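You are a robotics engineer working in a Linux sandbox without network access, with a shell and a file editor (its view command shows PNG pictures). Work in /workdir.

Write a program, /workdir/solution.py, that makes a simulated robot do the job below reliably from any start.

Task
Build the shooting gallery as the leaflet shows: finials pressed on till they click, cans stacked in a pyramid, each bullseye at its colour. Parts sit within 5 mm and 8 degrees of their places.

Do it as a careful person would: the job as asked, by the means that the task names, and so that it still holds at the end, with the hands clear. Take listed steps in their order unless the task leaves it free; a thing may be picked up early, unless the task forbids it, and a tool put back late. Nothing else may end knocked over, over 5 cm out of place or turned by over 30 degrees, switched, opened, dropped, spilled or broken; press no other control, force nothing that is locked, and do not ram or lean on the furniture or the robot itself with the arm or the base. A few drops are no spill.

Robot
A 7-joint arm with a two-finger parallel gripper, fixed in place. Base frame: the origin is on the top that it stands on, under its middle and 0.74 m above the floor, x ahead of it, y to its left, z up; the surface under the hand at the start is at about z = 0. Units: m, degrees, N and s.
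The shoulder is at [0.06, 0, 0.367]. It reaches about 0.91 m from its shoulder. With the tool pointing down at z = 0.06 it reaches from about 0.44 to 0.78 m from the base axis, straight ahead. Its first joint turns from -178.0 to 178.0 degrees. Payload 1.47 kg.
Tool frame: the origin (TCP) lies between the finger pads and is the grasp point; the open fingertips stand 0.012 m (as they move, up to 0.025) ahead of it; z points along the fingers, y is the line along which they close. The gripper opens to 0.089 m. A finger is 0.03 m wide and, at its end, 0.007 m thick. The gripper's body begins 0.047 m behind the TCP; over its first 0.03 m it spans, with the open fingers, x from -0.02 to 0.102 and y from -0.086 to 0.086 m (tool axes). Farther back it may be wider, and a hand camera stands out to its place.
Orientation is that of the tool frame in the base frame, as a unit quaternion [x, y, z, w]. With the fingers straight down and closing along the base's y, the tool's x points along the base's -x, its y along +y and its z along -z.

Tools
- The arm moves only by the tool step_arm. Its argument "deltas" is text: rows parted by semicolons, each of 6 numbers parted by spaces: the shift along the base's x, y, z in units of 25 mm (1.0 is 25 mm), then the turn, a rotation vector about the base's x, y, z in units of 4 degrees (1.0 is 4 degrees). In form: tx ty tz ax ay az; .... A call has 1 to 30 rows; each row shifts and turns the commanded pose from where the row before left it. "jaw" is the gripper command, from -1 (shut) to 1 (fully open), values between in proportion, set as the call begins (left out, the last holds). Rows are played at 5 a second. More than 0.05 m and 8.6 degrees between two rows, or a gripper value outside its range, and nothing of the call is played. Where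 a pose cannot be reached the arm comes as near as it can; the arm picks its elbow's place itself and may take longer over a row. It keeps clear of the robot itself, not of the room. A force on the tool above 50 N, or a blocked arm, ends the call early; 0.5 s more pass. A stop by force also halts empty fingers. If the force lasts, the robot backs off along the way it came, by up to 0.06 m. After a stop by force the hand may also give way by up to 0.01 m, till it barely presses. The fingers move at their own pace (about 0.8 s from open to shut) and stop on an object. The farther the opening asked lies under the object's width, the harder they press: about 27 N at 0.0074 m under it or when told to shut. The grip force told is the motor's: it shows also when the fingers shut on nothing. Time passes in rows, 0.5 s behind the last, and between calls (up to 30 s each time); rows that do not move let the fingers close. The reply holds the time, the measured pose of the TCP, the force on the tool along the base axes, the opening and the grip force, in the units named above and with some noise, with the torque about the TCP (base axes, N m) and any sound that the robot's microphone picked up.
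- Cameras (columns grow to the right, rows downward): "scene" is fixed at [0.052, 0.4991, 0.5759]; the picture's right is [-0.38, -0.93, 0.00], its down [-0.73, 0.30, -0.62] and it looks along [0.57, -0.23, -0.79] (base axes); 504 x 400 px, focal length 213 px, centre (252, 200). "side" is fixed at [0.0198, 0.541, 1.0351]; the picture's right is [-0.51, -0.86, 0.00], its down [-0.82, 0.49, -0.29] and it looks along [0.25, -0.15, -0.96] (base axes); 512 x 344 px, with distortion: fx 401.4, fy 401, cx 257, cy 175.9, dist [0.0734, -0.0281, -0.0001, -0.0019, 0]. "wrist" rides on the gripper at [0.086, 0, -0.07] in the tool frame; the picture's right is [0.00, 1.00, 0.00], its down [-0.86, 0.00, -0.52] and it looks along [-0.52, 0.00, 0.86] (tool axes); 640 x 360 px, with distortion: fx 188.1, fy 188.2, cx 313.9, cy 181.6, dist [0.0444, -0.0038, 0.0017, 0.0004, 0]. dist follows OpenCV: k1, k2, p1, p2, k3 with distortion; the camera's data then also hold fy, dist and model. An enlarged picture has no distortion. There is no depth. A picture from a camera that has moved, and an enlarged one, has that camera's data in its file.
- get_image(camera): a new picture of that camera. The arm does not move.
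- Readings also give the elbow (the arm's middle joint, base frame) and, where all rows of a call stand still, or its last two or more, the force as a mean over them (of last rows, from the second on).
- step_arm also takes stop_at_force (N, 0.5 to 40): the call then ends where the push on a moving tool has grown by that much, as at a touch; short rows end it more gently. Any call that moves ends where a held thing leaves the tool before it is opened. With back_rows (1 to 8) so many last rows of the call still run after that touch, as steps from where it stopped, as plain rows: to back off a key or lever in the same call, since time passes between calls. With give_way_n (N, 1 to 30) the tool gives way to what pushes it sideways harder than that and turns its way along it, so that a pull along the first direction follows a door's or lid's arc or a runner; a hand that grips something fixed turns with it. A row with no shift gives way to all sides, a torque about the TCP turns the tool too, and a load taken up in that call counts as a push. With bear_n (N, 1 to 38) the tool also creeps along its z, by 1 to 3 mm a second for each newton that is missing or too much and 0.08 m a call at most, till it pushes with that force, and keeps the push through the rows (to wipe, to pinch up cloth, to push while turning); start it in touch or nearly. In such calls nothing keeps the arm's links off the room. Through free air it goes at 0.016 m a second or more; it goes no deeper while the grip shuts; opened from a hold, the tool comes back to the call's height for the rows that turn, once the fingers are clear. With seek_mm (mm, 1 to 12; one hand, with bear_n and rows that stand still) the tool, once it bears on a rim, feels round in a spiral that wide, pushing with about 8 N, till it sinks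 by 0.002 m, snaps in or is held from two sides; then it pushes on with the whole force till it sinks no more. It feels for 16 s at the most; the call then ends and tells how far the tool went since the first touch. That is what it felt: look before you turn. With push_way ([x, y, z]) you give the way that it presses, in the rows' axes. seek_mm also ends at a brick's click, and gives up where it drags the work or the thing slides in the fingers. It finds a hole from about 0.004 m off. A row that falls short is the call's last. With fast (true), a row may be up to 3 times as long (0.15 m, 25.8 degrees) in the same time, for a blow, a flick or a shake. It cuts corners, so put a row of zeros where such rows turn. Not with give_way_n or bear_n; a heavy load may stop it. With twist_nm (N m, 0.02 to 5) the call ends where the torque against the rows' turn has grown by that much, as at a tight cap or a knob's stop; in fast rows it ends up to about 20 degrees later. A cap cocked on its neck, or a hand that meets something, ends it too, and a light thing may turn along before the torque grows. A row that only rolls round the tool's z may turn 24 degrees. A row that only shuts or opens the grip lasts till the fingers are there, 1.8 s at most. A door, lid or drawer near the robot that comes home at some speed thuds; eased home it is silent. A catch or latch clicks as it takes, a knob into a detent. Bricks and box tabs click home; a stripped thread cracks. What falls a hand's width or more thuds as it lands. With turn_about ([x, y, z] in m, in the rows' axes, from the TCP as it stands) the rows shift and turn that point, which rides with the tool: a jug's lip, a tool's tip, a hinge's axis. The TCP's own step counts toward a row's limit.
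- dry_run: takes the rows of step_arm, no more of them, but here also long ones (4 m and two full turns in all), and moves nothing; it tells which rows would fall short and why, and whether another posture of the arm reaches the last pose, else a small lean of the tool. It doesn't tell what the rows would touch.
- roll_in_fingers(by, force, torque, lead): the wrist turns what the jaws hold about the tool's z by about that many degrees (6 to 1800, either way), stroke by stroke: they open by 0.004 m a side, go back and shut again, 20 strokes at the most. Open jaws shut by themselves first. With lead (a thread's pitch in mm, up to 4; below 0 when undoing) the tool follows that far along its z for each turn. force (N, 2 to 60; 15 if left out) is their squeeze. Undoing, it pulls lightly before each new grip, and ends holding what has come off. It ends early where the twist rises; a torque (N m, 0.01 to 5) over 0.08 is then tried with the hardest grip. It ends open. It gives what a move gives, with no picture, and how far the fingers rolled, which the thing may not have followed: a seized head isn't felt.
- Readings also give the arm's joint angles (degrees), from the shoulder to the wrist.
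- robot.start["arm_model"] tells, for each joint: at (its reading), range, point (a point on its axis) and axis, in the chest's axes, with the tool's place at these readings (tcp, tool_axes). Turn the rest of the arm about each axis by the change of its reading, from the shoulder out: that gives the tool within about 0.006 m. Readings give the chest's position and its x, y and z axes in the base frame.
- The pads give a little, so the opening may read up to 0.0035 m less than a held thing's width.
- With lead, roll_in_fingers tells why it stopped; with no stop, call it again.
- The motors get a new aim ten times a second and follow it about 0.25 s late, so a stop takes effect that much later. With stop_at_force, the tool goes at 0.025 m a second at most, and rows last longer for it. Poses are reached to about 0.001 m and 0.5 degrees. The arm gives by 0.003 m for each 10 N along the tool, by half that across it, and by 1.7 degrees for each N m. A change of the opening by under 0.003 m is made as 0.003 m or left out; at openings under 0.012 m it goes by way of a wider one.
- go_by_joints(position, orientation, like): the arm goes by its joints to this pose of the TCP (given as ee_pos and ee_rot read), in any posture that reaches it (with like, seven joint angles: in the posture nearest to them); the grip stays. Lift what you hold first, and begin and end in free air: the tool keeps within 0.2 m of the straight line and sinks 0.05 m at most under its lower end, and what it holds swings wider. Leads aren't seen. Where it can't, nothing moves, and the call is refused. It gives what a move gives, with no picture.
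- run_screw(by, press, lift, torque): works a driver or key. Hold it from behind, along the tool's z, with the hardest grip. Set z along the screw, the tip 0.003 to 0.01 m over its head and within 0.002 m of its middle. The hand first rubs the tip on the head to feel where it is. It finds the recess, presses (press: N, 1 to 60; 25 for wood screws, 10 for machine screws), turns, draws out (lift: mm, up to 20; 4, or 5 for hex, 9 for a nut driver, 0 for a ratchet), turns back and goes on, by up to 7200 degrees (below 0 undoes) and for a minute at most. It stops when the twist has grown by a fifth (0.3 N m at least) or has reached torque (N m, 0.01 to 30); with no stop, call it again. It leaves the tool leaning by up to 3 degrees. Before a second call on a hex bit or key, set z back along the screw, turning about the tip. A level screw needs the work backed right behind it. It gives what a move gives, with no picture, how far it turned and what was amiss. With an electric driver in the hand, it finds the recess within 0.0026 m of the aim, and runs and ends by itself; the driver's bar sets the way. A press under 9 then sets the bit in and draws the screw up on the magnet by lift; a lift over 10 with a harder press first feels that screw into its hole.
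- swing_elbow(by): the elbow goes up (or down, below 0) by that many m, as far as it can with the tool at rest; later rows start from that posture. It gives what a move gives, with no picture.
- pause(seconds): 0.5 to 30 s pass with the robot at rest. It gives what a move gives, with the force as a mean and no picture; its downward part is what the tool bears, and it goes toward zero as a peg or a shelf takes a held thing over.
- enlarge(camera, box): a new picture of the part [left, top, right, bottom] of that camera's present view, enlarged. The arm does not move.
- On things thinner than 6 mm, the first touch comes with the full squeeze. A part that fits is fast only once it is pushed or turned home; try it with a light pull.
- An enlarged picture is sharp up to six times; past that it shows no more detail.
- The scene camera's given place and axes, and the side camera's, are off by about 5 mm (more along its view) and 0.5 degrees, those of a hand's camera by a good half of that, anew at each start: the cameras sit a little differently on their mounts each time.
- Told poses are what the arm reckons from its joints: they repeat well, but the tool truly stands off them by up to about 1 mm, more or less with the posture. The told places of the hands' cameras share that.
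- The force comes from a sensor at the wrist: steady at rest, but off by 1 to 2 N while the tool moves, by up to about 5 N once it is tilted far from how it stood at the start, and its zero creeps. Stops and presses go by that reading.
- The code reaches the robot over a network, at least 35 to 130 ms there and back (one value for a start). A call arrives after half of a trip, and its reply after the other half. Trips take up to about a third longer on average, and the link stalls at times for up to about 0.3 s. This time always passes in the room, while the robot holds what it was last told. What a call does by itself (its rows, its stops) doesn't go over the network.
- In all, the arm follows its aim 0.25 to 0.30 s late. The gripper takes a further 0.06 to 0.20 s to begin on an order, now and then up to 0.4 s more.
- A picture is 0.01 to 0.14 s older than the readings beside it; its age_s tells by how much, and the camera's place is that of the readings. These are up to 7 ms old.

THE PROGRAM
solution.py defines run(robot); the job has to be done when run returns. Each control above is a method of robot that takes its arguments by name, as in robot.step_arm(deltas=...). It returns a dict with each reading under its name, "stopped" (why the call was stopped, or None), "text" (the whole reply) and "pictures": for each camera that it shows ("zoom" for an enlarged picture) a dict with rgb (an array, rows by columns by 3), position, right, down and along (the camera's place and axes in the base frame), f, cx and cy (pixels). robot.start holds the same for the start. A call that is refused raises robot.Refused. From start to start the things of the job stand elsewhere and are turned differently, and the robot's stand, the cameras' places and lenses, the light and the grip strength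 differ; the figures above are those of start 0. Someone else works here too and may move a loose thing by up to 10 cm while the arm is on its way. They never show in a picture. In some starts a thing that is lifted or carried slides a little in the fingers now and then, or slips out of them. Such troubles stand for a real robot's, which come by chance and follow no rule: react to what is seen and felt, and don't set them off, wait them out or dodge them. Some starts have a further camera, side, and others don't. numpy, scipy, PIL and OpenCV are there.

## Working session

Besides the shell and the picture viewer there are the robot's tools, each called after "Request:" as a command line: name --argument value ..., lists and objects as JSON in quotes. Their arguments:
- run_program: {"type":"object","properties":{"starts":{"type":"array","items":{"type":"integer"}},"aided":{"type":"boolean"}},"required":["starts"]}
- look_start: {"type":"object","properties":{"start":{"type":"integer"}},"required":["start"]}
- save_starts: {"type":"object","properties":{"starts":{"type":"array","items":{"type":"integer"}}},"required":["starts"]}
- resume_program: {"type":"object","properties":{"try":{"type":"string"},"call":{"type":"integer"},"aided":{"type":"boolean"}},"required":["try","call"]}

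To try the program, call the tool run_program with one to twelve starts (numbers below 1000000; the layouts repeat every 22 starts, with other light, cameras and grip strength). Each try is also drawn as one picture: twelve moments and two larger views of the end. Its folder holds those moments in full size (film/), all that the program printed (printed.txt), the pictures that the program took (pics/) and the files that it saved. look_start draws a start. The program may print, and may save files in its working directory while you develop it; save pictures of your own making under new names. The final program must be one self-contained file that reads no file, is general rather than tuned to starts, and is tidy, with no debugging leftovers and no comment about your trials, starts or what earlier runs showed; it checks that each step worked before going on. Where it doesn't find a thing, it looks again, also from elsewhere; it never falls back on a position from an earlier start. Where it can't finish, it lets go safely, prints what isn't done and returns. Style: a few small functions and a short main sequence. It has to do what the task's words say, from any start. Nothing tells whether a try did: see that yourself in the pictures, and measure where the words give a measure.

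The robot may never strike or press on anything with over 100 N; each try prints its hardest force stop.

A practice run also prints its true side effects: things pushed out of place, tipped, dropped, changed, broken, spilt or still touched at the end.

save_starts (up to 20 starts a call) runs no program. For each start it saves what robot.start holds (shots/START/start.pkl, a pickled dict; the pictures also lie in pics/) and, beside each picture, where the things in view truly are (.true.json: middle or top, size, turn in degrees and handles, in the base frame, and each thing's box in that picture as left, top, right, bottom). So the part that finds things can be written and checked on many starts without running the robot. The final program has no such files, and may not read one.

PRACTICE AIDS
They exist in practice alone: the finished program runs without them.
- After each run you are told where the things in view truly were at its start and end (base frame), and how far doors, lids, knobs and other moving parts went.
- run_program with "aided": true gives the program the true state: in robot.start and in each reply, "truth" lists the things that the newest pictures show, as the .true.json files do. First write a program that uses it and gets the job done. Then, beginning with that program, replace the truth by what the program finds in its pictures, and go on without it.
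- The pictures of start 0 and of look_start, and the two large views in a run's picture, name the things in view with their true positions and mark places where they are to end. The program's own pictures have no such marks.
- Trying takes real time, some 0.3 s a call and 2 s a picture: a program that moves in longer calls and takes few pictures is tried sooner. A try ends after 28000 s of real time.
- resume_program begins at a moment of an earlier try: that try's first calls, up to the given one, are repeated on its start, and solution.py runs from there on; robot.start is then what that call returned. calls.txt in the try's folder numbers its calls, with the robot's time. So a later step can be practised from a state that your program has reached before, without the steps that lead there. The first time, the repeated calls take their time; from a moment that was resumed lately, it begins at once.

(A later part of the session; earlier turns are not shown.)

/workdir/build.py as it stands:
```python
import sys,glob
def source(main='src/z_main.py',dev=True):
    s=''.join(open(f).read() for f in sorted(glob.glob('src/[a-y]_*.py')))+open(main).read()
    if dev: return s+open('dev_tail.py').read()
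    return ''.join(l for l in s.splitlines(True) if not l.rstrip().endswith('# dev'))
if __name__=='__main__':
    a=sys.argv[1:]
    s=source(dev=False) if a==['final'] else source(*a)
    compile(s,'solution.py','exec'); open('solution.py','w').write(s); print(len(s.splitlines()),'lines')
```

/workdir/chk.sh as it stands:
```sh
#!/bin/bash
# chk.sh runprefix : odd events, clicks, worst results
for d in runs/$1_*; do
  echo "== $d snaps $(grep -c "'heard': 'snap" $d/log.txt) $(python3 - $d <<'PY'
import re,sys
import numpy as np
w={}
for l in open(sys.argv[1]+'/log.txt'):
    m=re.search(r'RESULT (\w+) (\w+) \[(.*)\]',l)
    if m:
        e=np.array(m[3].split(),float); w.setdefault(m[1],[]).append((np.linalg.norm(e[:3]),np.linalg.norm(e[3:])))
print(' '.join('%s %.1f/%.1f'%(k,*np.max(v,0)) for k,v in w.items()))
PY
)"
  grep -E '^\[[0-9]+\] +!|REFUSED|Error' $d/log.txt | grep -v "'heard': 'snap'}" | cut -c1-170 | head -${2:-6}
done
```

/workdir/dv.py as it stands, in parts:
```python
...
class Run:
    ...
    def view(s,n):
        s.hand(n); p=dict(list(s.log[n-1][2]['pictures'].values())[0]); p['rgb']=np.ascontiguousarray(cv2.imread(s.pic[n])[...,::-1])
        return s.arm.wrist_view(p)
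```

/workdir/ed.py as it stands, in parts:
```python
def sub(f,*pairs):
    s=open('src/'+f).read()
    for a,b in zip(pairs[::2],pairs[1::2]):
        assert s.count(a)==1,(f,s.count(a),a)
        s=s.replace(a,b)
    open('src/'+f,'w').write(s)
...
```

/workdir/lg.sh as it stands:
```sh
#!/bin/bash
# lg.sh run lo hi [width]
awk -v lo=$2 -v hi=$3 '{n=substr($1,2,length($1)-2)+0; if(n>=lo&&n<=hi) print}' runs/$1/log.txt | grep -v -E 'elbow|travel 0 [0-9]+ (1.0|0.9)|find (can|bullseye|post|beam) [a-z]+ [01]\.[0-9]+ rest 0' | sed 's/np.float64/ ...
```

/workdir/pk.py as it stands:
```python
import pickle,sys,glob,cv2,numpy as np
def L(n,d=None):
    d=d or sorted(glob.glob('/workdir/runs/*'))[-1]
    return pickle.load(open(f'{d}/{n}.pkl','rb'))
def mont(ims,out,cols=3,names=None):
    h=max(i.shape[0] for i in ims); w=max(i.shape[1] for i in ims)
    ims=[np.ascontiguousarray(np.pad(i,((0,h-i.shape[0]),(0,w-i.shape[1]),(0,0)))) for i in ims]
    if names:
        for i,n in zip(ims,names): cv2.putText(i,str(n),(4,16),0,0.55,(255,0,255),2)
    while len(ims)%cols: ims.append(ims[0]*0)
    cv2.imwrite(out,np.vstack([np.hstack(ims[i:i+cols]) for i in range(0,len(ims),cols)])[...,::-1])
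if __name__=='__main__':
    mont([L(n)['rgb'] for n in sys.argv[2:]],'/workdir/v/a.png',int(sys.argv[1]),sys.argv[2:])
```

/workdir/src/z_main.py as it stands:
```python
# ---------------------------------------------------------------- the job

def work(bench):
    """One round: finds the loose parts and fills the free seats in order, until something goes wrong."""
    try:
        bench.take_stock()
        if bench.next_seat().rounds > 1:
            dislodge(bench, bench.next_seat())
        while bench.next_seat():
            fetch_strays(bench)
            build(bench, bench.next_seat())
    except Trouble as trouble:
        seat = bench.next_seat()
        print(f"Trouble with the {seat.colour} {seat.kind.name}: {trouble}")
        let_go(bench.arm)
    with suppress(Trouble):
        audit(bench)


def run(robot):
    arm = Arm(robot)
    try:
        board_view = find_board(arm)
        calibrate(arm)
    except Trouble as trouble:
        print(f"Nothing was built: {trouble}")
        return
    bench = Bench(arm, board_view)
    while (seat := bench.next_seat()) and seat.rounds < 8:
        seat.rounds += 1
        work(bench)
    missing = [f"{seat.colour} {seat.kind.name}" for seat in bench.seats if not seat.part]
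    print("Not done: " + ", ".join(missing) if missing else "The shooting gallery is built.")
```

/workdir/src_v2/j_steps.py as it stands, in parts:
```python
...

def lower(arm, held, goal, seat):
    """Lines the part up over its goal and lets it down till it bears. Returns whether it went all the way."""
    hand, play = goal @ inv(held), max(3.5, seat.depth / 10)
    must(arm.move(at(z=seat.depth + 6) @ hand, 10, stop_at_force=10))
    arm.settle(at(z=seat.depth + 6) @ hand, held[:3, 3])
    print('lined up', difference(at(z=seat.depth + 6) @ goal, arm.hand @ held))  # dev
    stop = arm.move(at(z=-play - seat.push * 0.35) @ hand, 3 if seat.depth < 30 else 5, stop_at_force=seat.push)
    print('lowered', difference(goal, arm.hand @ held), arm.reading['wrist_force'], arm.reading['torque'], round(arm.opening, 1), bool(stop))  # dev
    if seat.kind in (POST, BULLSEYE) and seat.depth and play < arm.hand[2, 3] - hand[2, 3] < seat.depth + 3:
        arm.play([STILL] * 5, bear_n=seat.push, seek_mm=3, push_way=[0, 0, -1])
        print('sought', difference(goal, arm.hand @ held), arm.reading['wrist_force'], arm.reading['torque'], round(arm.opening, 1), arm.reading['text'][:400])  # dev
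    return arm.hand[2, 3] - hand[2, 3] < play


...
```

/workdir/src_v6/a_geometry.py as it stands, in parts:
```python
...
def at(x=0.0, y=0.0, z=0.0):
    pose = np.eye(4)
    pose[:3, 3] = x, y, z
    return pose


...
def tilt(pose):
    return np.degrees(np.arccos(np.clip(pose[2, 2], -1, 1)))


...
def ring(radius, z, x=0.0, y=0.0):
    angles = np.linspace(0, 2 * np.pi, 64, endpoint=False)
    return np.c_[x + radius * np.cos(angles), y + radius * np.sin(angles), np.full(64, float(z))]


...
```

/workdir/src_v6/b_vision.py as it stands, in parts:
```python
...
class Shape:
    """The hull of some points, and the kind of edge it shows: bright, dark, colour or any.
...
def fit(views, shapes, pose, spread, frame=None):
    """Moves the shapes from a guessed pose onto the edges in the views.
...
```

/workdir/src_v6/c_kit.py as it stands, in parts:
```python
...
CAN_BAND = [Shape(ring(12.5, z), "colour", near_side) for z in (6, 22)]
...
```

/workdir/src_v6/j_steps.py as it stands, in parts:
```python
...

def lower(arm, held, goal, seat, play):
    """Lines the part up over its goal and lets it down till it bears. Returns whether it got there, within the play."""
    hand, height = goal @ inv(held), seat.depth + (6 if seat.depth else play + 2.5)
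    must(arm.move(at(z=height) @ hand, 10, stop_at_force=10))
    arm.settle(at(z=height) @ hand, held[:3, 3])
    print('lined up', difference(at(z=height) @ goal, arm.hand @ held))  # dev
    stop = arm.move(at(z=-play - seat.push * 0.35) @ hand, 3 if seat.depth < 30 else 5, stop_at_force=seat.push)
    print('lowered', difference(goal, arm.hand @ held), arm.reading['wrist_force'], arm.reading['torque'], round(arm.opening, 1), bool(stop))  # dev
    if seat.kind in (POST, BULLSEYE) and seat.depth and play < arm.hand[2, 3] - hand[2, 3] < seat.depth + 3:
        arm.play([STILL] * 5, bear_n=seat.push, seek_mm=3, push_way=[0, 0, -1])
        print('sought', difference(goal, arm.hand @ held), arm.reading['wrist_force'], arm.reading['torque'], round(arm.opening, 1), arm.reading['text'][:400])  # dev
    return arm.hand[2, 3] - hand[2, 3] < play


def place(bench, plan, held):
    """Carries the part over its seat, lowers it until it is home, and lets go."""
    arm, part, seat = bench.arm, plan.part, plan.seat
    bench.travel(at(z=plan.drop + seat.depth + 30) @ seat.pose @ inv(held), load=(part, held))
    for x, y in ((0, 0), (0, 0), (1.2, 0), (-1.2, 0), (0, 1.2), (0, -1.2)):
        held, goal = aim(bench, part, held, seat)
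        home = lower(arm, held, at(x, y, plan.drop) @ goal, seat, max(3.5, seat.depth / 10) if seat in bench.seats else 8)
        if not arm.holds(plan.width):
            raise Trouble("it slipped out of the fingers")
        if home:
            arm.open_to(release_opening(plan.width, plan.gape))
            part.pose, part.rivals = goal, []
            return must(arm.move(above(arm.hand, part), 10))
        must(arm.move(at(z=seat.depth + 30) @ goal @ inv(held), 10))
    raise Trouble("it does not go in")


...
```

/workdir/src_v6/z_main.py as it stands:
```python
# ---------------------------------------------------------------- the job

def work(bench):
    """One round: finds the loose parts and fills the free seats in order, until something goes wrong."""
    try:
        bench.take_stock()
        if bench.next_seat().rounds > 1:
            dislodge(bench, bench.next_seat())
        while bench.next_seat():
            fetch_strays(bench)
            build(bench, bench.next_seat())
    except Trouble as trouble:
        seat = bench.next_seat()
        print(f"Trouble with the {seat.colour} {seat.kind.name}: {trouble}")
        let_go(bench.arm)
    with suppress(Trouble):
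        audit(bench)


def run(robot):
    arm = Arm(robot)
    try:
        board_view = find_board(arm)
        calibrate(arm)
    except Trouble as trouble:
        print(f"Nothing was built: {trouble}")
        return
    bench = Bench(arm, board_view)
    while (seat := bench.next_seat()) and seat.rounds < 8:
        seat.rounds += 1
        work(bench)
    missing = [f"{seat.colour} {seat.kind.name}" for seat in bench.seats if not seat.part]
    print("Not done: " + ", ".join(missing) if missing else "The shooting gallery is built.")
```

Request:
run_program --starts '[110,111,112,113,114,115,116,117]'

```text
start 110: the program ran to its end; ended at 1156 s after 638 calls; force stops 0; side effects: none; picture: runs/030_start110/film.png
truly, at the start (base frame, m): grooved post middle [0.423, 0.605, 0.086], turned -90.0 degrees; grooved post middle [0.423, 0.185, 0.086], turned 90.0 degrees; green back slat middle [0.41, 0.395, 0.029], turned -90.0 degrees; teal back slat middle [0.313, 0.73, 0.029], turned 0.0 degrees; blue back slat middle [0.45, 0.395, 0.029], turned -90.0 degrees; red roof beam middle [0.313, 0.06, 0.017], turned 0.0 degrees; yellow bullseye middle [0.223, 0.67, 0.043], turned -90.0 degrees; red bullseye middle [0.323, 0.598, 0.043], turned -90.0 degrees; blue bullseye middle [0.323, 0.67, 0.043], turned -90.0 degrees; green bullseye middle [0.223, 0.598, 0.043], turned -90.0 degrees; orange toy can middle [0.334, 0.203, 0.025], turned -13.0 degrees; orange toy can middle [0.342, 0.104, 0.025], turned -89.0 degrees; orange toy can middle [0.258, 0.217, 0.025], turned 163.0 degrees; orange toy can middle [0.278, 0.126, 0.025], turned -90.0 degrees; orange toy can middle [0.208, 0.192, 0.025], turned -90.0 degrees; orange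 toy can middle [0.208, 0.126, 0.025], turned -90.0 degrees
truly, at the end (base frame, m): grooved post middle [0.342, 0.515, 0.089], turned -90.0 degrees; grooved post middle [0.342, 0.275, 0.089], turned 90.0 degrees; green back slat middle [0.342, 0.395, 0.047], turned -90.0 degrees; teal back slat middle [0.342, 0.395, 0.083], turned 90.0 degrees; blue back slat middle [0.342, 0.395, 0.119], turned -90.0 degrees; red roof beam middle [0.342, 0.396, 0.145], turned 90.0 degrees; yellow bullseye middle [0.236, 0.486, 0.046], turned -90.0 degrees; red bullseye middle [0.236, 0.426, 0.046], turned -91.0 degrees; blue bullseye middle [0.235, 0.365, 0.046], turned -90.0 degrees; green bullseye middle [0.236, 0.305, 0.046], turned -90.0 degrees; orange toy can middle [0.286, 0.366, 0.061], turned -33.0 degrees; orange toy can middle [0.285, 0.396, 0.117], turned -109.0 degrees; orange toy can middle [0.286, 0.425, 0.061], turned -124.0 degrees; orange toy can middle [0.287, 0.38, 0.089], turned 30.0 degrees; orange toy can middle [0.286, 0.395, 0.061], turned -50.0 degrees; orange toy can middle [0.286, 0.409, 0.089], turned 0.0 degrees
[311] Trouble with the orange can: it is not where it should be
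[638] The shooting gallery is built.
calls 638 pictures 114 real s 774

start 111: the program ran to its end; ended at 1116 s after 590 calls; force stops 0; side effects: none; picture: runs/030_start111/film.png
truly, at the start (base frame, m): grooved post middle [0.605, -0.373, 0.086], turned -180.0 degrees; grooved post middle [0.185, -0.373, 0.086], turned 0.0 degrees; green back slat middle [0.395, -0.36, 0.029], turned 180.0 degrees; teal back slat middle [0.73, -0.263, 0.029], turned -90.0 degrees; blue back slat middle [0.395, -0.4, 0.029], turned 180.0 degrees; red roof beam middle [0.06, -0.263, 0.017], turned -90.0 degrees; yellow bullseye middle [0.67, -0.173, 0.043], turned 180.0 degrees; red bullseye middle [0.598, -0.273, 0.043], turned 180.0 degrees; blue bullseye middle [0.67, -0.273, 0.043], turned 180.0 degrees; green bullseye middle [0.598, -0.173, 0.043], turned 180.0 degrees; orange toy can middle [0.219, -0.304, 0.025], turned 104.0 degrees; orange toy can middle [0.144, -0.311, 0.025], turned -109.0 degrees; orange toy can middle [0.192, -0.228, 0.025], turned 180.0 degrees; orange toy can middle [0.126, -0.228, 0.025], turned 180.0 degrees; orange toy can middle [0.192, -0.158, 0.025], turned 180.0 degrees; orange toy can middle [0.126, -0.158, 0.025], turned 180.0 degrees
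truly, at the end (base frame, m): grooved post middle [0.515, -0.292, 0.089], turned -180.0 degrees; grooved post middle [0.276, -0.292, 0.089], turned 0.0 degrees; green back slat middle [0.396, -0.293, 0.047], turned -180.0 degrees; teal back slat middle [0.395, -0.293, 0.083], turned 0.0 degrees; blue back slat middle [0.396, -0.292, 0.119], turned -180.0 degrees; red roof beam middle [0.396, -0.293, 0.145], turned 0.0 degrees; yellow bullseye middle [0.486, -0.186, 0.046], turned 180.0 degrees; red bullseye middle [0.425, -0.186, 0.046], turned 180.0 degrees; blue bullseye middle [0.366, -0.187, 0.046], turned 180.0 degrees; green bullseye middle [0.306, -0.186, 0.046], turned -180.0 degrees; orange toy can middle [0.366, -0.238, 0.061], turned -26.0 degrees; orange toy can middle [0.38, -0.236, 0.089], turned -118.0 degrees; orange toy can middle [0.394, -0.237, 0.061], turned -29.0 degrees; orange toy can middle [0.41, -0.237, 0.089], turned -80.0 degrees; orange toy can middle [0.424, -0.236, 0.061], turned -140.0 degrees; orange toy can middle [0.395, -0.238, 0.117], turned -30.0 degrees
[590] The shooting gallery is built.
calls 590 pictures 98 real s 753

start 112: the program ran to its end; ended at 1115 s after 592 calls; force stops 0; side effects: none; picture: runs/030_start112/film.png
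truly, at the start (base frame, m): grooved post middle [0.505, -0.423, 0.086], turned -180.0 degrees; grooved post middle [0.085, -0.423, 0.086], turned 0.0 degrees; green back slat middle [0.295, -0.41, 0.029], turned 180.0 degrees; teal back slat middle [0.63, -0.313, 0.029], turned -90.0 degrees; blue back slat middle [0.295, -0.45, 0.029], turned 180.0 degrees; red roof beam middle [-0.04, -0.313, 0.017], turned -90.0 degrees; yellow bullseye middle [0.57, -0.223, 0.043], turned 180.0 degrees; red bullseye middle [0.498, -0.323, 0.043], turned 180.0 degrees; blue bullseye middle [0.57, -0.323, 0.043], turned 180.0 degrees; green bullseye middle [0.498, -0.223, 0.043], turned 180.0 degrees; orange toy can middle [0.143, -0.4, 0.025], turned -147.0 degrees; orange toy can middle [0.031, -0.319, 0.025], turned -101.0 degrees; orange toy can middle [0.092, -0.278, 0.025], turned 180.0 degrees; orange toy can middle [0.026, -0.278, 0.025], turned 180.0 degrees; orange toy can middle [0.092, -0.208, 0.025], turned 180.0 degrees; orange toy can middle [0.026, -0.208, 0.025], turned 180.0 degrees
truly, at the end (base frame, m): grooved post middle [0.415, -0.342, 0.089], turned -180.0 degrees; grooved post middle [0.175, -0.342, 0.089], turned 0.0 degrees; green back slat middle [0.296, -0.342, 0.047], turned 180.0 degrees; teal back slat middle [0.295, -0.342, 0.083], turned 0.0 degrees; blue back slat middle [0.295, -0.342, 0.119], turned -180.0 degrees; red roof beam middle [0.296, -0.342, 0.145], turned 0.0 degrees; yellow bullseye middle [0.385, -0.236, 0.046], turned 180.0 degrees; red bullseye middle [0.325, -0.236, 0.046], turned -180.0 degrees; blue bullseye middle [0.265, -0.236, 0.046], turned 0.0 degrees; green bullseye middle [0.205, -0.236, 0.046], turned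 -180.0 degrees; orange toy can middle [0.266, -0.287, 0.061], turned 3.0 degrees; orange toy can middle [0.281, -0.286, 0.089], turned -111.0 degrees; orange toy can middle [0.296, -0.287, 0.061], turned -30.0 degrees; orange toy can middle [0.309, -0.286, 0.089], turned -49.0 degrees; orange toy can middle [0.324, -0.286, 0.061], turned -50.0 degrees; orange toy can middle [0.296, -0.286, 0.117], turned -170.0 degrees
[592] The shooting gallery is built.
calls 592 pictures 98 real s 717

start 113: the program ran to its end; ended at 1099 s after 583 calls; force stops 0; side effects: none; picture: runs/030_start113/film.png
truly, at the start (base frame, m): grooved post middle [0.605, -0.423, 0.086], turned -180.0 degrees; grooved post middle [0.185, -0.423, 0.086], turned 0.0 degrees; green back slat middle [0.395, -0.41, 0.029], turned 180.0 degrees; teal back slat middle [0.73, -0.313, 0.029], turned -90.0 degrees; blue back slat middle [0.395, -0.45, 0.029], turned 180.0 degrees; red roof beam middle [0.06, -0.313, 0.017], turned -90.0 degrees; yellow bullseye middle [0.67, -0.223, 0.043], turned 180.0 degrees; red bullseye middle [0.598, -0.323, 0.043], turned 180.0 degrees; blue bullseye middle [0.67, -0.323, 0.043], turned 180.0 degrees; green bullseye middle [0.598, -0.223, 0.043], turned 180.0 degrees; orange toy can middle [0.186, -0.334, 0.025], turned 135.0 degrees; orange toy can middle [0.123, -0.372, 0.025], turned 180.0 degrees; orange toy can middle [0.192, -0.278, 0.025], turned 180.0 degrees; orange toy can middle [0.126, -0.278, 0.025], turned 180.0 degrees; orange toy can middle [0.192, -0.208, 0.025], turned 180.0 degrees; orange toy can middle [0.126, -0.208, 0.025], turned 180.0 degrees
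truly, at the end (base frame, m): grooved post middle [0.516, -0.343, 0.089], turned 180.0 degrees; grooved post middle [0.276, -0.342, 0.089], turned 0.0 degrees; green back slat middle [0.396, -0.343, 0.047], turned -180.0 degrees; teal back slat middle [0.395, -0.342, 0.083], turned 0.0 degrees; blue back slat middle [0.395, -0.342, 0.119], turned -180.0 degrees; red roof beam middle [0.396, -0.342, 0.145], turned 0.0 degrees; yellow bullseye middle [0.486, -0.237, 0.046], turned 180.0 degrees; red bullseye middle [0.426, -0.236, 0.046], turned 180.0 degrees; blue bullseye middle [0.365, -0.236, 0.046], turned -180.0 degrees; green bullseye middle [0.305, -0.236, 0.046], turned -180.0 degrees; orange toy can middle [0.395, -0.287, 0.061], turned -105.0 degrees; orange toy can middle [0.396, -0.286, 0.117], turned 170.0 degrees; orange toy can middle [0.366, -0.286, 0.061], turned -129.0 degrees; orange toy can middle [0.381, -0.285, 0.089], turned 101.0 degrees; orange toy can middle [0.424, -0.287, 0.061], turned -49.0 degrees; orange toy can middle [0.409, -0.287, 0.089], turned -80.0 degrees
[583] The shooting gallery is built.
calls 583 pictures 98 real s 731

start 114: the program ran to its end; ended at 1202 s after 669 calls; force stops 0; side effects: none; picture: runs/030_start114/film.png
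truly, at the start (base frame, m): grooved post middle [0.605, -0.373, 0.086], turned -180.0 degrees; grooved post middle [0.185, -0.373, 0.086], turned 0.0 degrees; green back slat middle [0.395, -0.36, 0.029], turned 180.0 degrees; teal back slat middle [0.73, -0.263, 0.029], turned -90.0 degrees; blue back slat middle [0.395, -0.4, 0.029], turned 180.0 degrees; red roof beam middle [0.06, -0.263, 0.017], turned -90.0 degrees; yellow bullseye middle [0.67, -0.173, 0.043], turned 180.0 degrees; red bullseye middle [0.598, -0.273, 0.043], turned 180.0 degrees; blue bullseye middle [0.67, -0.273, 0.043], turned 180.0 degrees; green bullseye middle [0.598, -0.173, 0.043], turned 180.0 degrees; orange toy can middle [0.18, -0.318, 0.025], turned 58.0 degrees; orange toy can middle [0.121, -0.348, 0.025], turned -93.0 degrees; orange toy can middle [0.192, -0.228, 0.025], turned 180.0 degrees; orange toy can middle [0.126, -0.228, 0.025], turned 180.0 degrees; orange toy can middle [0.192, -0.158, 0.025], turned 180.0 degrees; orange toy can middle [0.126, -0.158, 0.025], turned 180.0 degrees
truly, at the end (base frame, m): grooved post middle [0.515, -0.292, 0.089], turned -180.0 degrees; grooved post middle [0.275, -0.292, 0.089], turned 0.0 degrees; green back slat middle [0.395, -0.293, 0.047], turned -180.0 degrees; teal back slat middle [0.395, -0.292, 0.083], turned 0.0 degrees; blue back slat middle [0.395, -0.292, 0.119], turned -180.0 degrees; red roof beam middle [0.396, -0.292, 0.145], turned 0.0 degrees; yellow bullseye middle [0.486, -0.186, 0.046], turned -180.0 degrees; red bullseye middle [0.425, -0.186, 0.046], turned 180.0 degrees; blue bullseye middle [0.365, -0.186, 0.046], turned -180.0 degrees; green bullseye middle [0.306, -0.186, 0.046], turned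 -180.0 degrees; orange toy can middle [0.423, -0.236, 0.061], turned -172.0 degrees; orange toy can middle [0.396, -0.235, 0.117], turned -103.0 degrees; orange toy can middle [0.366, -0.238, 0.061], turned -20.0 degrees; orange toy can middle [0.381, -0.237, 0.089], turned -40.0 degrees; orange toy can middle [0.395, -0.237, 0.061], turned -140.0 degrees; orange toy can middle [0.41, -0.237, 0.089], turned -80.0 degrees
[669] The shooting gallery is built.
calls 669 pictures 104 real s 791

start 115: the program ran to its end; ended at 1959 s after 953 calls; force stops 0; side effects: none; picture: runs/030_start115/film.png
truly, at the start (base frame, m): grooved post middle [0.366, 0.232, 0.086], turned -45.0 degrees; grooved post middle [0.663, -0.065, 0.086], turned 135.0 degrees; green back slat middle [0.506, 0.074, 0.029], turned -45.0 degrees; teal back slat middle [0.2, 0.243, 0.029], turned 45.0 degrees; blue back slat middle [0.534, 0.103, 0.029], turned -45.0 degrees; red roof beam middle [0.674, -0.231, 0.017], turned 45.0 degrees; yellow bullseye middle [0.179, 0.136, 0.043], turned -45.0 degrees; red bullseye middle [0.301, 0.156, 0.043], turned -45.0 degrees; blue bullseye middle [0.25, 0.207, 0.043], turned -45.0 degrees; green bullseye middle [0.23, 0.086, 0.043], turned -45.0 degrees; orange toy can middle [0.605, -0.113, 0.025], turned -45.0 degrees; orange toy can middle [0.68, -0.163, 0.025], turned -4.0 degrees; orange toy can middle [0.556, -0.163, 0.025], turned -45.0 degrees; orange toy can middle [0.618, -0.209, 0.025], turned 122.0 degrees; orange toy can middle [0.506, -0.212, 0.025], turned -45.0 degrees; orange toy can middle [0.553, -0.259, 0.025], turned -45.0 degrees
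truly, at the end (base frame, m): grooved post middle [0.372, 0.111, 0.089], turned -45.0 degrees; grooved post middle [0.543, -0.059, 0.089], turned 135.0 degrees; green back slat middle [0.457, 0.026, 0.047], turned -45.0 degrees; teal back slat middle [0.459, 0.025, 0.083], turned -45.0 degrees; blue back slat middle [0.459, 0.025, 0.119], turned -45.0 degrees; red roof beam middle [0.457, 0.026, 0.145], turned -45.0 degrees; yellow bullseye middle [0.319, 0.014, 0.046], turned 135.0 degrees; red bullseye middle [0.362, -0.028, 0.046], turned -45.0 degrees; blue bullseye middle [0.404, -0.07, 0.046], turned 135.0 degrees; green bullseye middle [0.446, -0.113, 0.046], turned -44.0 degrees; orange toy can middle [0.419, -0.013, 0.061], turned -45.0 degrees; orange toy can middle [0.418, -0.014, 0.117], turned -34.0 degrees; orange toy can middle [0.397, 0.006, 0.061], turned 15.0 degrees; orange toy can middle [0.429, -0.024, 0.089], turned 49.0 degrees; orange toy can middle [0.441, -0.033, 0.061], turned -155.0 degrees; orange toy can middle [0.408, -0.004, 0.089], turned 31.0 degrees
[538] Trouble with the orange can: the arm was stopped in row 16: the held thing left the tool
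[717] Trouble with the orange can: it does not go in
[953] The shooting gallery is built.
calls 953 pictures 196 real s 1256

start 116: the program ran to its end; ended at 1237 s after 633 calls; force stops 0; side effects: none; picture: runs/030_start116/film.png
truly, at the start (base frame, m): grooved post middle [0.605, -0.423, 0.086], turned -180.0 degrees; grooved post middle [0.185, -0.423, 0.086], turned 0.0 degrees; green back slat middle [0.395, -0.41, 0.029], turned 180.0 degrees; teal back slat middle [0.73, -0.313, 0.029], turned -90.0 degrees; blue back slat middle [0.395, -0.45, 0.029], turned 180.0 degrees; red roof beam middle [0.06, -0.313, 0.017], turned -90.0 degrees; yellow bullseye middle [0.67, -0.223, 0.043], turned 180.0 degrees; red bullseye middle [0.598, -0.323, 0.043], turned 180.0 degrees; blue bullseye middle [0.67, -0.323, 0.043], turned 180.0 degrees; green bullseye middle [0.598, -0.223, 0.043], turned 180.0 degrees; orange toy can middle [0.217, -0.329, 0.025], turned 101.0 degrees; orange toy can middle [0.114, -0.34, 0.025], turned -3.0 degrees; orange toy can middle [0.192, -0.278, 0.025], turned 180.0 degrees; orange toy can middle [0.126, -0.278, 0.025], turned 180.0 degrees; orange toy can middle [0.192, -0.208, 0.025], turned 180.0 degrees; orange toy can middle [0.126, -0.208, 0.025], turned 180.0 degrees
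truly, at the end (base frame, m): grooved post middle [0.515, -0.342, 0.089], turned -180.0 degrees; grooved post middle [0.275, -0.342, 0.089], turned 0.0 degrees; green back slat middle [0.395, -0.342, 0.047], turned -180.0 degrees; teal back slat middle [0.394, -0.342, 0.083], turned 0.0 degrees; blue back slat middle [0.395, -0.342, 0.119], turned -180.0 degrees; red roof beam middle [0.396, -0.342, 0.145], turned 0.0 degrees; yellow bullseye middle [0.485, -0.236, 0.046], turned -180.0 degrees; red bullseye middle [0.425, -0.236, 0.046], turned -180.0 degrees; blue bullseye middle [0.365, -0.236, 0.046], turned -180.0 degrees; green bullseye middle [0.305, -0.236, 0.046], turned -180.0 degrees; orange toy can middle [0.366, -0.287, 0.061], turned -39.0 degrees; orange toy can middle [0.394, -0.285, 0.117], turned -13.0 degrees; orange toy can middle [0.424, -0.286, 0.061], turned -97.0 degrees; orange toy can middle [0.381, -0.286, 0.089], turned 100.0 degrees; orange toy can middle [0.395, -0.287, 0.061], turned -139.0 degrees; orange toy can middle [0.409, -0.287, 0.089], turned -80.0 degrees
[330] Trouble with the orange can: it is not where it should be
[633] The shooting gallery is built.
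calls 633 pictures 116 real s 802

start 117: the program ran to its end; ended at 1090 s after 583 calls; force stops 0; side effects: none; picture: runs/030_start117/film.png
truly, at the start (base frame, m): grooved post middle [0.655, -0.373, 0.086], turned -180.0 degrees; grooved post middle [0.235, -0.373, 0.086], turned 0.0 degrees; green back slat middle [0.445, -0.36, 0.029], turned 180.0 degrees; teal back slat middle [0.78, -0.263, 0.029], turned -90.0 degrees; blue back slat middle [0.445, -0.4, 0.029], turned 180.0 degrees; red roof beam middle [0.11, -0.263, 0.017], turned -90.0 degrees; yellow bullseye middle [0.72, -0.173, 0.043], turned 180.0 degrees; red bullseye middle [0.648, -0.273, 0.043], turned 180.0 degrees; blue bullseye middle [0.72, -0.273, 0.043], turned 180.0 degrees; green bullseye middle [0.648, -0.173, 0.043], turned 180.0 degrees; orange toy can middle [0.242, -0.298, 0.025], turned 180.0 degrees; orange toy can middle [0.188, -0.313, 0.025], turned 92.0 degrees; orange toy can middle [0.242, -0.228, 0.025], turned 180.0 degrees; orange toy can middle [0.171, -0.254, 0.025], turned -136.0 degrees; orange toy can middle [0.242, -0.158, 0.025], turned 180.0 degrees; orange toy can middle [0.176, -0.158, 0.025], turned 180.0 degrees
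truly, at the end (base frame, m): grooved post middle [0.565, -0.292, 0.089], turned -180.0 degrees; grooved post middle [0.325, -0.292, 0.089], turned 0.0 degrees; green back slat middle [0.445, -0.292, 0.047], turned -180.0 degrees; teal back slat middle [0.445, -0.292, 0.083], turned 0.0 degrees; blue back slat middle [0.445, -0.292, 0.119], turned -180.0 degrees; red roof beam middle [0.446, -0.293, 0.145], turned 0.0 degrees; yellow bullseye middle [0.535, -0.186, 0.046], turned -180.0 degrees; red bullseye middle [0.475, -0.186, 0.046], turned -180.0 degrees; blue bullseye middle [0.415, -0.186, 0.046], turned -180.0 degrees; green bullseye middle [0.355, -0.186, 0.046], turned -180.0 degrees; orange toy can middle [0.444, -0.237, 0.061], turned 10.0 degrees; orange toy can middle [0.431, -0.237, 0.089], turned 72.0 degrees; orange toy can middle [0.416, -0.237, 0.061], turned -20.0 degrees; orange toy can middle [0.459, -0.237, 0.089], turned -35.0 degrees; orange toy can middle [0.474, -0.236, 0.061], turned -140.0 degrees; orange toy can middle [0.445, -0.236, 0.117], turned 140.0 degrees
[583] The shooting gallery is built.
calls 583 pictures 97 real s 719
```

```bash
cd /workdir; ./chk.sh 030; grep "inspect" runs/030*/log.txt | cut -c1-120
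```

```text
== runs/030_start110 snaps 2 post 0.5/0.4 slat 0.8/2.1 beam 0.5/0.4 finial 0.7/0.5 can 1.5/0.0 bullseye 1.4/1.8
== runs/030_start111 snaps 2 post 0.8/0.6 slat 1.8/2.1 beam 0.4/0.3 finial 1.7/0.4 can 2.0/0.0 bullseye 1.2/1.2
[76]   ! step_arm {'the tool went since the first touch': '[0.0, -0.0016, -0.0001]'}
[545]   ! step_arm {'the tool went since the first touch': '[0.0005, -0.0009, -0.0002]'}
== runs/030_start112 snaps 2 post 1.3/0.7 slat 0.9/1.9 beam 0.6/0.5 finial 0.4/0.5 can 1.3/0.0 bullseye 2.1/1.3
== runs/030_start113 snaps 2 post 0.8/1.2 slat 1.3/2.2 beam 0.4/0.1 finial 1.0/0.4 can 0.9/0.0 bullseye 1.8/1.3
[106]   ! step_arm {'the tool went since the first touch': '[0.0009, -0.0004, -0.0006]'}
== runs/030_start114 snaps 2 post 1.1/0.7 slat 1.3/2.0 beam 0.2/0.3 finial 0.5/0.4 can 1.6/0.0 bullseye 1.9/1.3
== runs/030_start115 snaps 2 post 1.4/0.9 slat 0.7/2.2 beam 1.2/0.3 finial 0.9/0.7 can 2.4/0.0 bullseye 2.7/2.1
[538]   ! step_arm {'stopped': 'stopped in row 16: the held thing left the tool; the commanded pose is', 'heard': 'thud'}
== runs/030_start116 snaps 2 post 1.0/0.8 slat 1.4/2.1 beam 0.4/0.6 finial 0.6/0.3 can 1.3/0.0 bullseye 1.7/1.4
== runs/030_start117 snaps 2 post 0.8/0.8 slat 1.7/2.1 beam 0.9/0.5 finial 1.2/0.4 can 1.9/0.0 bullseye 1.2/1.3
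[52] REFUSED go_by_joints it found no way there; nothing moved
runs/030_start115/log.txt:[114] inspect bullseye blue -280 34 0:0.66 0:0.65 0:0.65 0:0.64 0:0.61
runs/030_start115/log.txt:[132] inspect bullseye blue -275 37 0:0.80 0:0.79 0:0.76 0:0.76 0:0.76
runs/030_start115/log.txt:[642] inspect bullseye blue -273 34 0:0.79 0:0.79 0:0.78 0:0.74 0:0.70
runs/030_start115/log.txt:[659] inspect can orange 268 52 1:0.78 1:0.78 1:0.78 1:0.78 1:0.78
```

```bash
cd /workdir && ./lg.sh 030_start115 525 540 190; echo ...; ./lg.sh 030_start115 620 790 190 | grep -v "find bull" | head -90
```

```text
[529] sight can [ 0.16 0.64 -0.39 -0. -0. 0. ] 0.98 [] 0
[536] closed 25.2 [ 0.01 -0.31 -0.31] [-0.7, 1.2, 0.2] [-0.17, -0.09, 0.12] 27.9
[537] lifted 25.2 [-0.5, 0.8, -0.5] [-0.14, -0.05, 0.08]
[538] ! step_arm {'stopped': 'stopped in row 16: the held thing left the tool; the commanded pose is', 'heard': 'thud'}
[538] Trouble with the orange can: the arm was stopped in row 16: the held thing left the tool
...
[624] leaflet [-6.75 0.08 -0. 0. 0. 1.01] 0.6006825938566553
[642] inspect bullseye blue -273 34 0:0.79 0:0.79 0:0.78 0:0.74 0:0.70
[659] inspect can orange 268 52 1:0.78 1:0.78 1:0.78 1:0.78 1:0.78
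[659] find can orange 0.78 rest 1 [268. 53. -0. 0. -0. 95.] 1:0.78 1:0.78 1:0.78 rivals 0
[659] plan can orange rest 0 cost 8.9 grip [ 5.2 -3. 11.2 39. -10.4 145.5] pick [287. 73. 11.] yaw 50 tilt 30 roll 0 182 seat
[663] sight can [-0.08 0.27 0.96 0. -0. 0. ] 0.63 [0.63 0.18 0.15 0.13] 0
[670] closed 24.8 [-0.14 -0.13 -0.46] [-1.6, 0.2, 0.6] [-0.04, -0.17, -0.04] 27.5
[671] lifted 24.8 [-1.1, 0.2, 0.5] [-0.03, -0.09, -0.04]
[676] in hand [ 1.6 -0.69 3.17 -2.71 -4.63 -0.11] [0.7, 0.76, 0.91]
[677] lined up [-0.04 0.04 0.29 -0.06 -0.06 -0.3 ]
[678] lowered [-0.32 0.04 4.19 -0.06 -0.06 -0.3 ] [-1.4, 0.0, 1.2] [-0.05, -0.18, -0.14] 24.8 True
[680] in hand [ 0.01 0.02 0.07 -0.01 -0.01 -0. ] [0.9, 0.9, 0.9]
[684] lined up [ 0.1 -1.05 0.47 -0.15 0.01 0.41]
[685] lowered [-0.32 -1.12 4.31 -0.17 0.15 0.37] [-1.3, 0.3, 1.5] [-0.06, -0.18, -0.13] 24.8 True
[687] in hand [ 0.01 0.01 -0. -0. -0.01 0. ] [0.9, 0.9, 0.91]
[689] lined up [-0.19 0.17 0.23 -0.22 0.24 -0.21]
[690] lowered [ 0.09 -0.11 4.03 -0.22 0.24 -0.21] [-1.1, -0.1, 0.8] [0.01, -0.13, -0.11] 24.8 True
[692] in hand [-0.02 0.02 -0. -0.01 -0.01 0. ] [0.9, 0.89, 0.91]
[696] lined up [-0.13 0.12 0.08 0.07 -0.09 -0.17]
[697] lowered [-0.27 -0.02 4.08 0.07 -0.09 -0.17] [-1.4, -0.2, 1.1] [-0.01, -0.17, -0.14] 24.8 True
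[699] in hand [ 0. 0. 0.05 -0. -0.01 0. ] [0.85, 0.88, 0.88]
[703] lined up [-0.68 -0.39 -0.53 0.06 0.01 -0.15]
[704] lowered [-0.18 -0.46 4.27 0.06 0.01 -0.15] [-1.3, -0.1, 0.6] [0.0, -0.17, -0.14] 24.8 True
[706] in hand [-0. 0.01 -0.03 -0. -0.01 0. ] [0.88, 0.88, 0.92]
[710] lined up [ 0.01 -0.37 0.32 -0.07 0.02 0.32]
[711] lowered [-0.13 -0.67 4.17 0.03 0.15 0.31] [-1.1, 0.0, 0.8] [-0.02, -0.14, -0.11] 24.8 True
[717] Trouble with the orange can: it does not go in
[728] sight can [ 0.08 -0.18 -0. 0. 0. 0. ] 0.92 [] 0
[728] RESULT can orange [ 0.8 -2.23 0.04 0. 0. 0. ]
[729] sight can [ 0.09 -0.21 0.04 0. -0. -0. ] 0.95 [] 0
[729] RESULT can orange [ 0.07 -0.01 0.14 0. -0. -0. ]
[730] sight can [ 0.73 1.18 0.07 0. -0. 0. ] 0.94 [] 0
[730] RESULT can orange [ 1.16 1.37 0.17 0. -0. 0. ]
[731] sight can [ 0.1 -0.21 0.03 0. -0. -0. ] 0.85 [] 0
[731] RESULT can orange [ 0.45 -1.84 0.09 0. -0. -0. ]
[772] leaflet [-6.57 0.24 -0. 0. 0. 0.94] 0.7702702702702703
[772] find can orange 0.81 rest 1 [270. 48. -0. 0. -0. 97.] 1:0.81 1:0.81 0:0.26 rivals 0
[772] plan can orange rest 1 cost 7.1 grip [ -2.4 1.4 15.7 15.7 58.6 -27.2] pick [270. 47. 10.] yaw 97 tilt 30 roll 0 137 seat
[776] sight can [-0.36 0.4 -0.42 -0. -0. -0.22] 0.99 [] 1
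[783] closed 24.8 [-0.17 0.08 0.02] [-1.4, -0.1, 0.8] [-0.01, -0.14, -0.11] 27.9
[784] lifted 24.8 [-1.0, 0.1, 0.2] [-0.01, -0.12, -0.1]
```

```bash
cd /workdir && cat mo.py | head -20; ls runs/030_start115/o06[6-9]* runs/030_start115/o07[0-3]*; python3 mo.py 3 0.8 030_start115:663,675,676,679,680,728
```

```text
import cv2,sys,numpy as np,glob
# mo.py cols scale run:n,n,n ...
cols,sc=int(sys.argv[1]),float(sys.argv[2]); ims=[]
for a in sys.argv[3:]:
    r,ns=a.split(':')
    for n in ns.split(','):
        im=cv2.imread('runs/%s/o%04d.jpg'%(r,int(n)))
        if im is None: print('no',r,n); continue
        im=cv2.resize(im,(int(640*sc),int(360*sc)),interpolation=cv2.INTER_AREA); cv2.putText(im,r[4:]+' '+n,(5,16),0,0.5,(255,0,255),1); ims.append(im)
while len(ims)%cols: ims.append(ims[0]*0)
cv2.imwrite('v/a.png',np.vstack([np.hstack(ims[i:i+cols]) for i in range(0,len(ims),cols)]))
runs/030_start115/o0663.jpg
runs/030_start115/o0676.jpg
runs/030_start115/o0680.jpg
runs/030_start115/o0687.jpg
runs/030_start115/o0692.jpg
runs/030_start115/o0699.jpg
runs/030_start115/o0706.jpg
runs/030_start115/o0728.jpg
runs/030_start115/o0729.jpg
runs/030_start115/o0730.jpg
runs/030_start115/o0731.jpg
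no 030_start115 675
no 030_start115 679[ WARN:0@0.010] global loadsave.cpp:275 findDecoder imread_('runs/030_start115/o0675.jpg'): can't open/read file: check file path/integrity
[ WARN:0@0.013] global loadsave.cpp:275 findDecoder imread_('runs/030_start115/o0679.jpg'): can't open/read file: check file path/integrity
```

View /workdir/v/a.png

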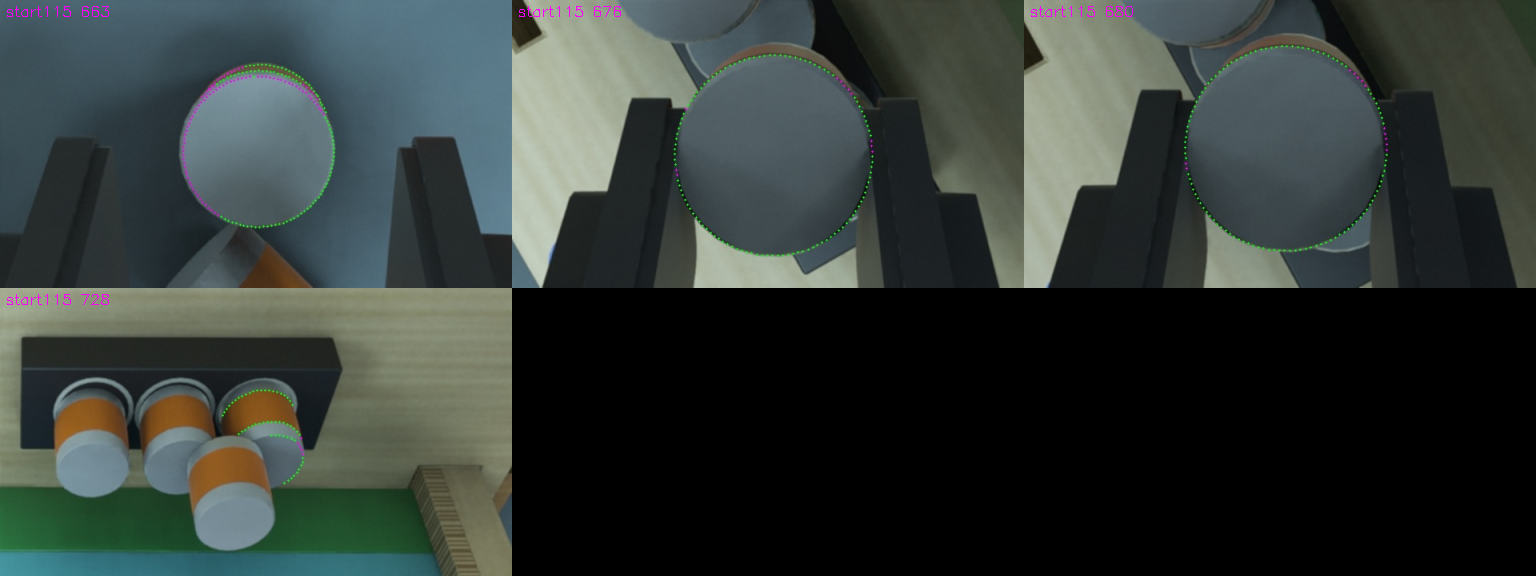

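```bash
cd /workdir && cat > t47.py <<'EOF'
from dv import *
import re,builtins
print=builtins.print
data=[]
for d in sorted(glob.glob('runs/030*'))+sorted(glob.glob('runs/029*'))[:3]:
    r=Run(d); cans=[]; pick=None
    for l in open(d+'/log.txt'):
        m=re.match(r'\[(\d+)\] (.*)',l)
        if not m: continue
        n,t=int(m[1]),m[2]
        if t.startswith('find can') and 'rest 0' in t: cans.append(np.array(re.search(r'\[(.*?)\]',t)[1].split(),float)[:2])
        if t.startswith('plan can orange rest 0'): p=np.array(re.search(r'pick \[(.*?)\]',t)[1].split(),float); pick=min(cans[-6:],key=lambda c:norm(c-p[:2])); tl=int(re.search(r'tilt (\d+)',t)[1])
        if t.startswith('sight can') and pick is not None: data.append((r.view(n),at(*pick),tl)); pick=None
print(len(data))
models={'old':[Shape(ring(12,28),'any'),*CAN_BAND]}
for c in (0.6,1.0,1.4): models['ch%.1f'%c]=[Shape(np.r_[ring(12.5,28-c),ring(12.5-c,28)],'any'),*CAN_BAND]
for name,sh in models.items():
    out=[]
    for v,p,tl in data:
        p0,q0=fit([v],sh,p,[4,4,0.5,0,0,0]); p1,q1=fit([v],sh,p0,[5,5,8,5,5,0],p0@at(z=14))
        out.append((tl,q0,q1,p1[2,3],tilt(p1)))
    out=np.array(out)
    for lo,hi in ((0,12),(12,27),(27,50)):
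        o=out[(out[:,0]>=lo)&(out[:,0]<hi)]; print(name,lo,len(o),'q0 %.2f min %.2f q1 %.2f z %.2f+-%.2f tilt %.1f'%(o[:,1].mean(),o[:,1].min(),o[:,2].mean(),o[:,3].mean(),o[:,3].std(),o[:,4].mean()))
EOF
python3 t47.py
```

```text
71
old 0 22 q0 0.82 min 0.00 q1 0.83 z 0.98+-0.86 tilt 0.6
old 12 13 q0 0.78 min 0.00 q1 0.79 z 0.35+-1.95 tilt 0.5
old 27 36 q0 0.83 min 0.01 q1 0.86 z 0.28+-2.97 tilt 1.6
ch0.6 0 22 q0 0.69 min 0.01 q1 0.69 z 0.68+-0.54 tilt 0.6
ch0.6 12 13 q0 0.67 min 0.00 q1 0.67 z 0.21+-3.61 tilt 1.1
ch0.6 27 36 q0 0.65 min 0.03 q1 0.67 z 0.46+-3.09 tilt 1.5
ch1.0 0 22 q0 0.70 min 0.01 q1 0.71 z 1.25+-1.15 tilt 0.6
ch1.0 12 13 q0 0.67 min 0.00 q1 0.68 z 0.40+-3.26 tilt 0.6
ch1.0 27 36 q0 0.65 min 0.03 q1 0.67 z 0.63+-3.15 tilt 1.6
ch1.4 0 22 q0 0.70 min 0.01 q1 0.72 z 2.11+-0.65 tilt 0.9
ch1.4 12 13 q0 0.68 min 0.00 q1 0.68 z 1.77+-1.10 tilt 0.7
ch1.4 27 36 q0 0.64 min 0.03 q1 0.66 z 0.78+-3.67 tilt 1.5
```

```bash
cd /workdir && python3 - <<'EOF'
from ed import *
sub('j_steps.py','''        home = lower(arm, held, at(x, y, plan.drop) @ goal, seat, max(3.5, seat.depth / 10) if seat in bench.seats else 8)
''','''        home = lower(arm, held, at(x, y, plan.drop) @ goal, seat)
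''','''def lower(arm, held, goal, seat, play):
    """Lines the part up over its goal and lets it down till it bears. Returns whether it got there, within the play."""
''','''def lower(arm, held, goal, seat):
    """Lines the part up over its goal and lets it down till it bears. Returns whether it got there."""
    play = max(3.5, seat.depth / 10) if seat.depth else 7
''')
EOF
cat x/drop_tail.py; cat src/z_main.py x/drop_tail.py > x/drop.py && python3 build.py x/drop.py
```

```text
from collections import Counter
_place, _count = place, Counter()
def place(bench, plan, held):
    arm, seat = bench.arm, plan.seat
    rnd = np.random.default_rng(int(abs(arm.mount[0, 3]) * 1e4) + 1000 * (bench.seats.index(seat) if seat in bench.seats else 0))
    if seat in bench.seats and not _count[seat] and rnd.uniform() < (0.6 if seat.kind is not BEAM else 1):
        _count[seat] += 1
        legs = bench.route(at(z=plan.drop + seat.depth + 30) @ seat.pose @ inv(held), (plan.part, held))
        poses = legs[0] + legs[1] + legs[2]
        n = int(len(poses) * rnd.uniform(0.25, 0.95))
        arm.follow(poses[:n]); arm.open_to(plan.width + 14)
        print('Trouble: test drop', plan.part.kind.name, difference(np.eye(4), arm.hand @ held).round())
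        raise Trouble('test')
    return _place(bench, plan, held)
Bench.next_seat = lambda self: next((seat for seat in self.seats[:6] if not seat.part), None)
1949 lines
```

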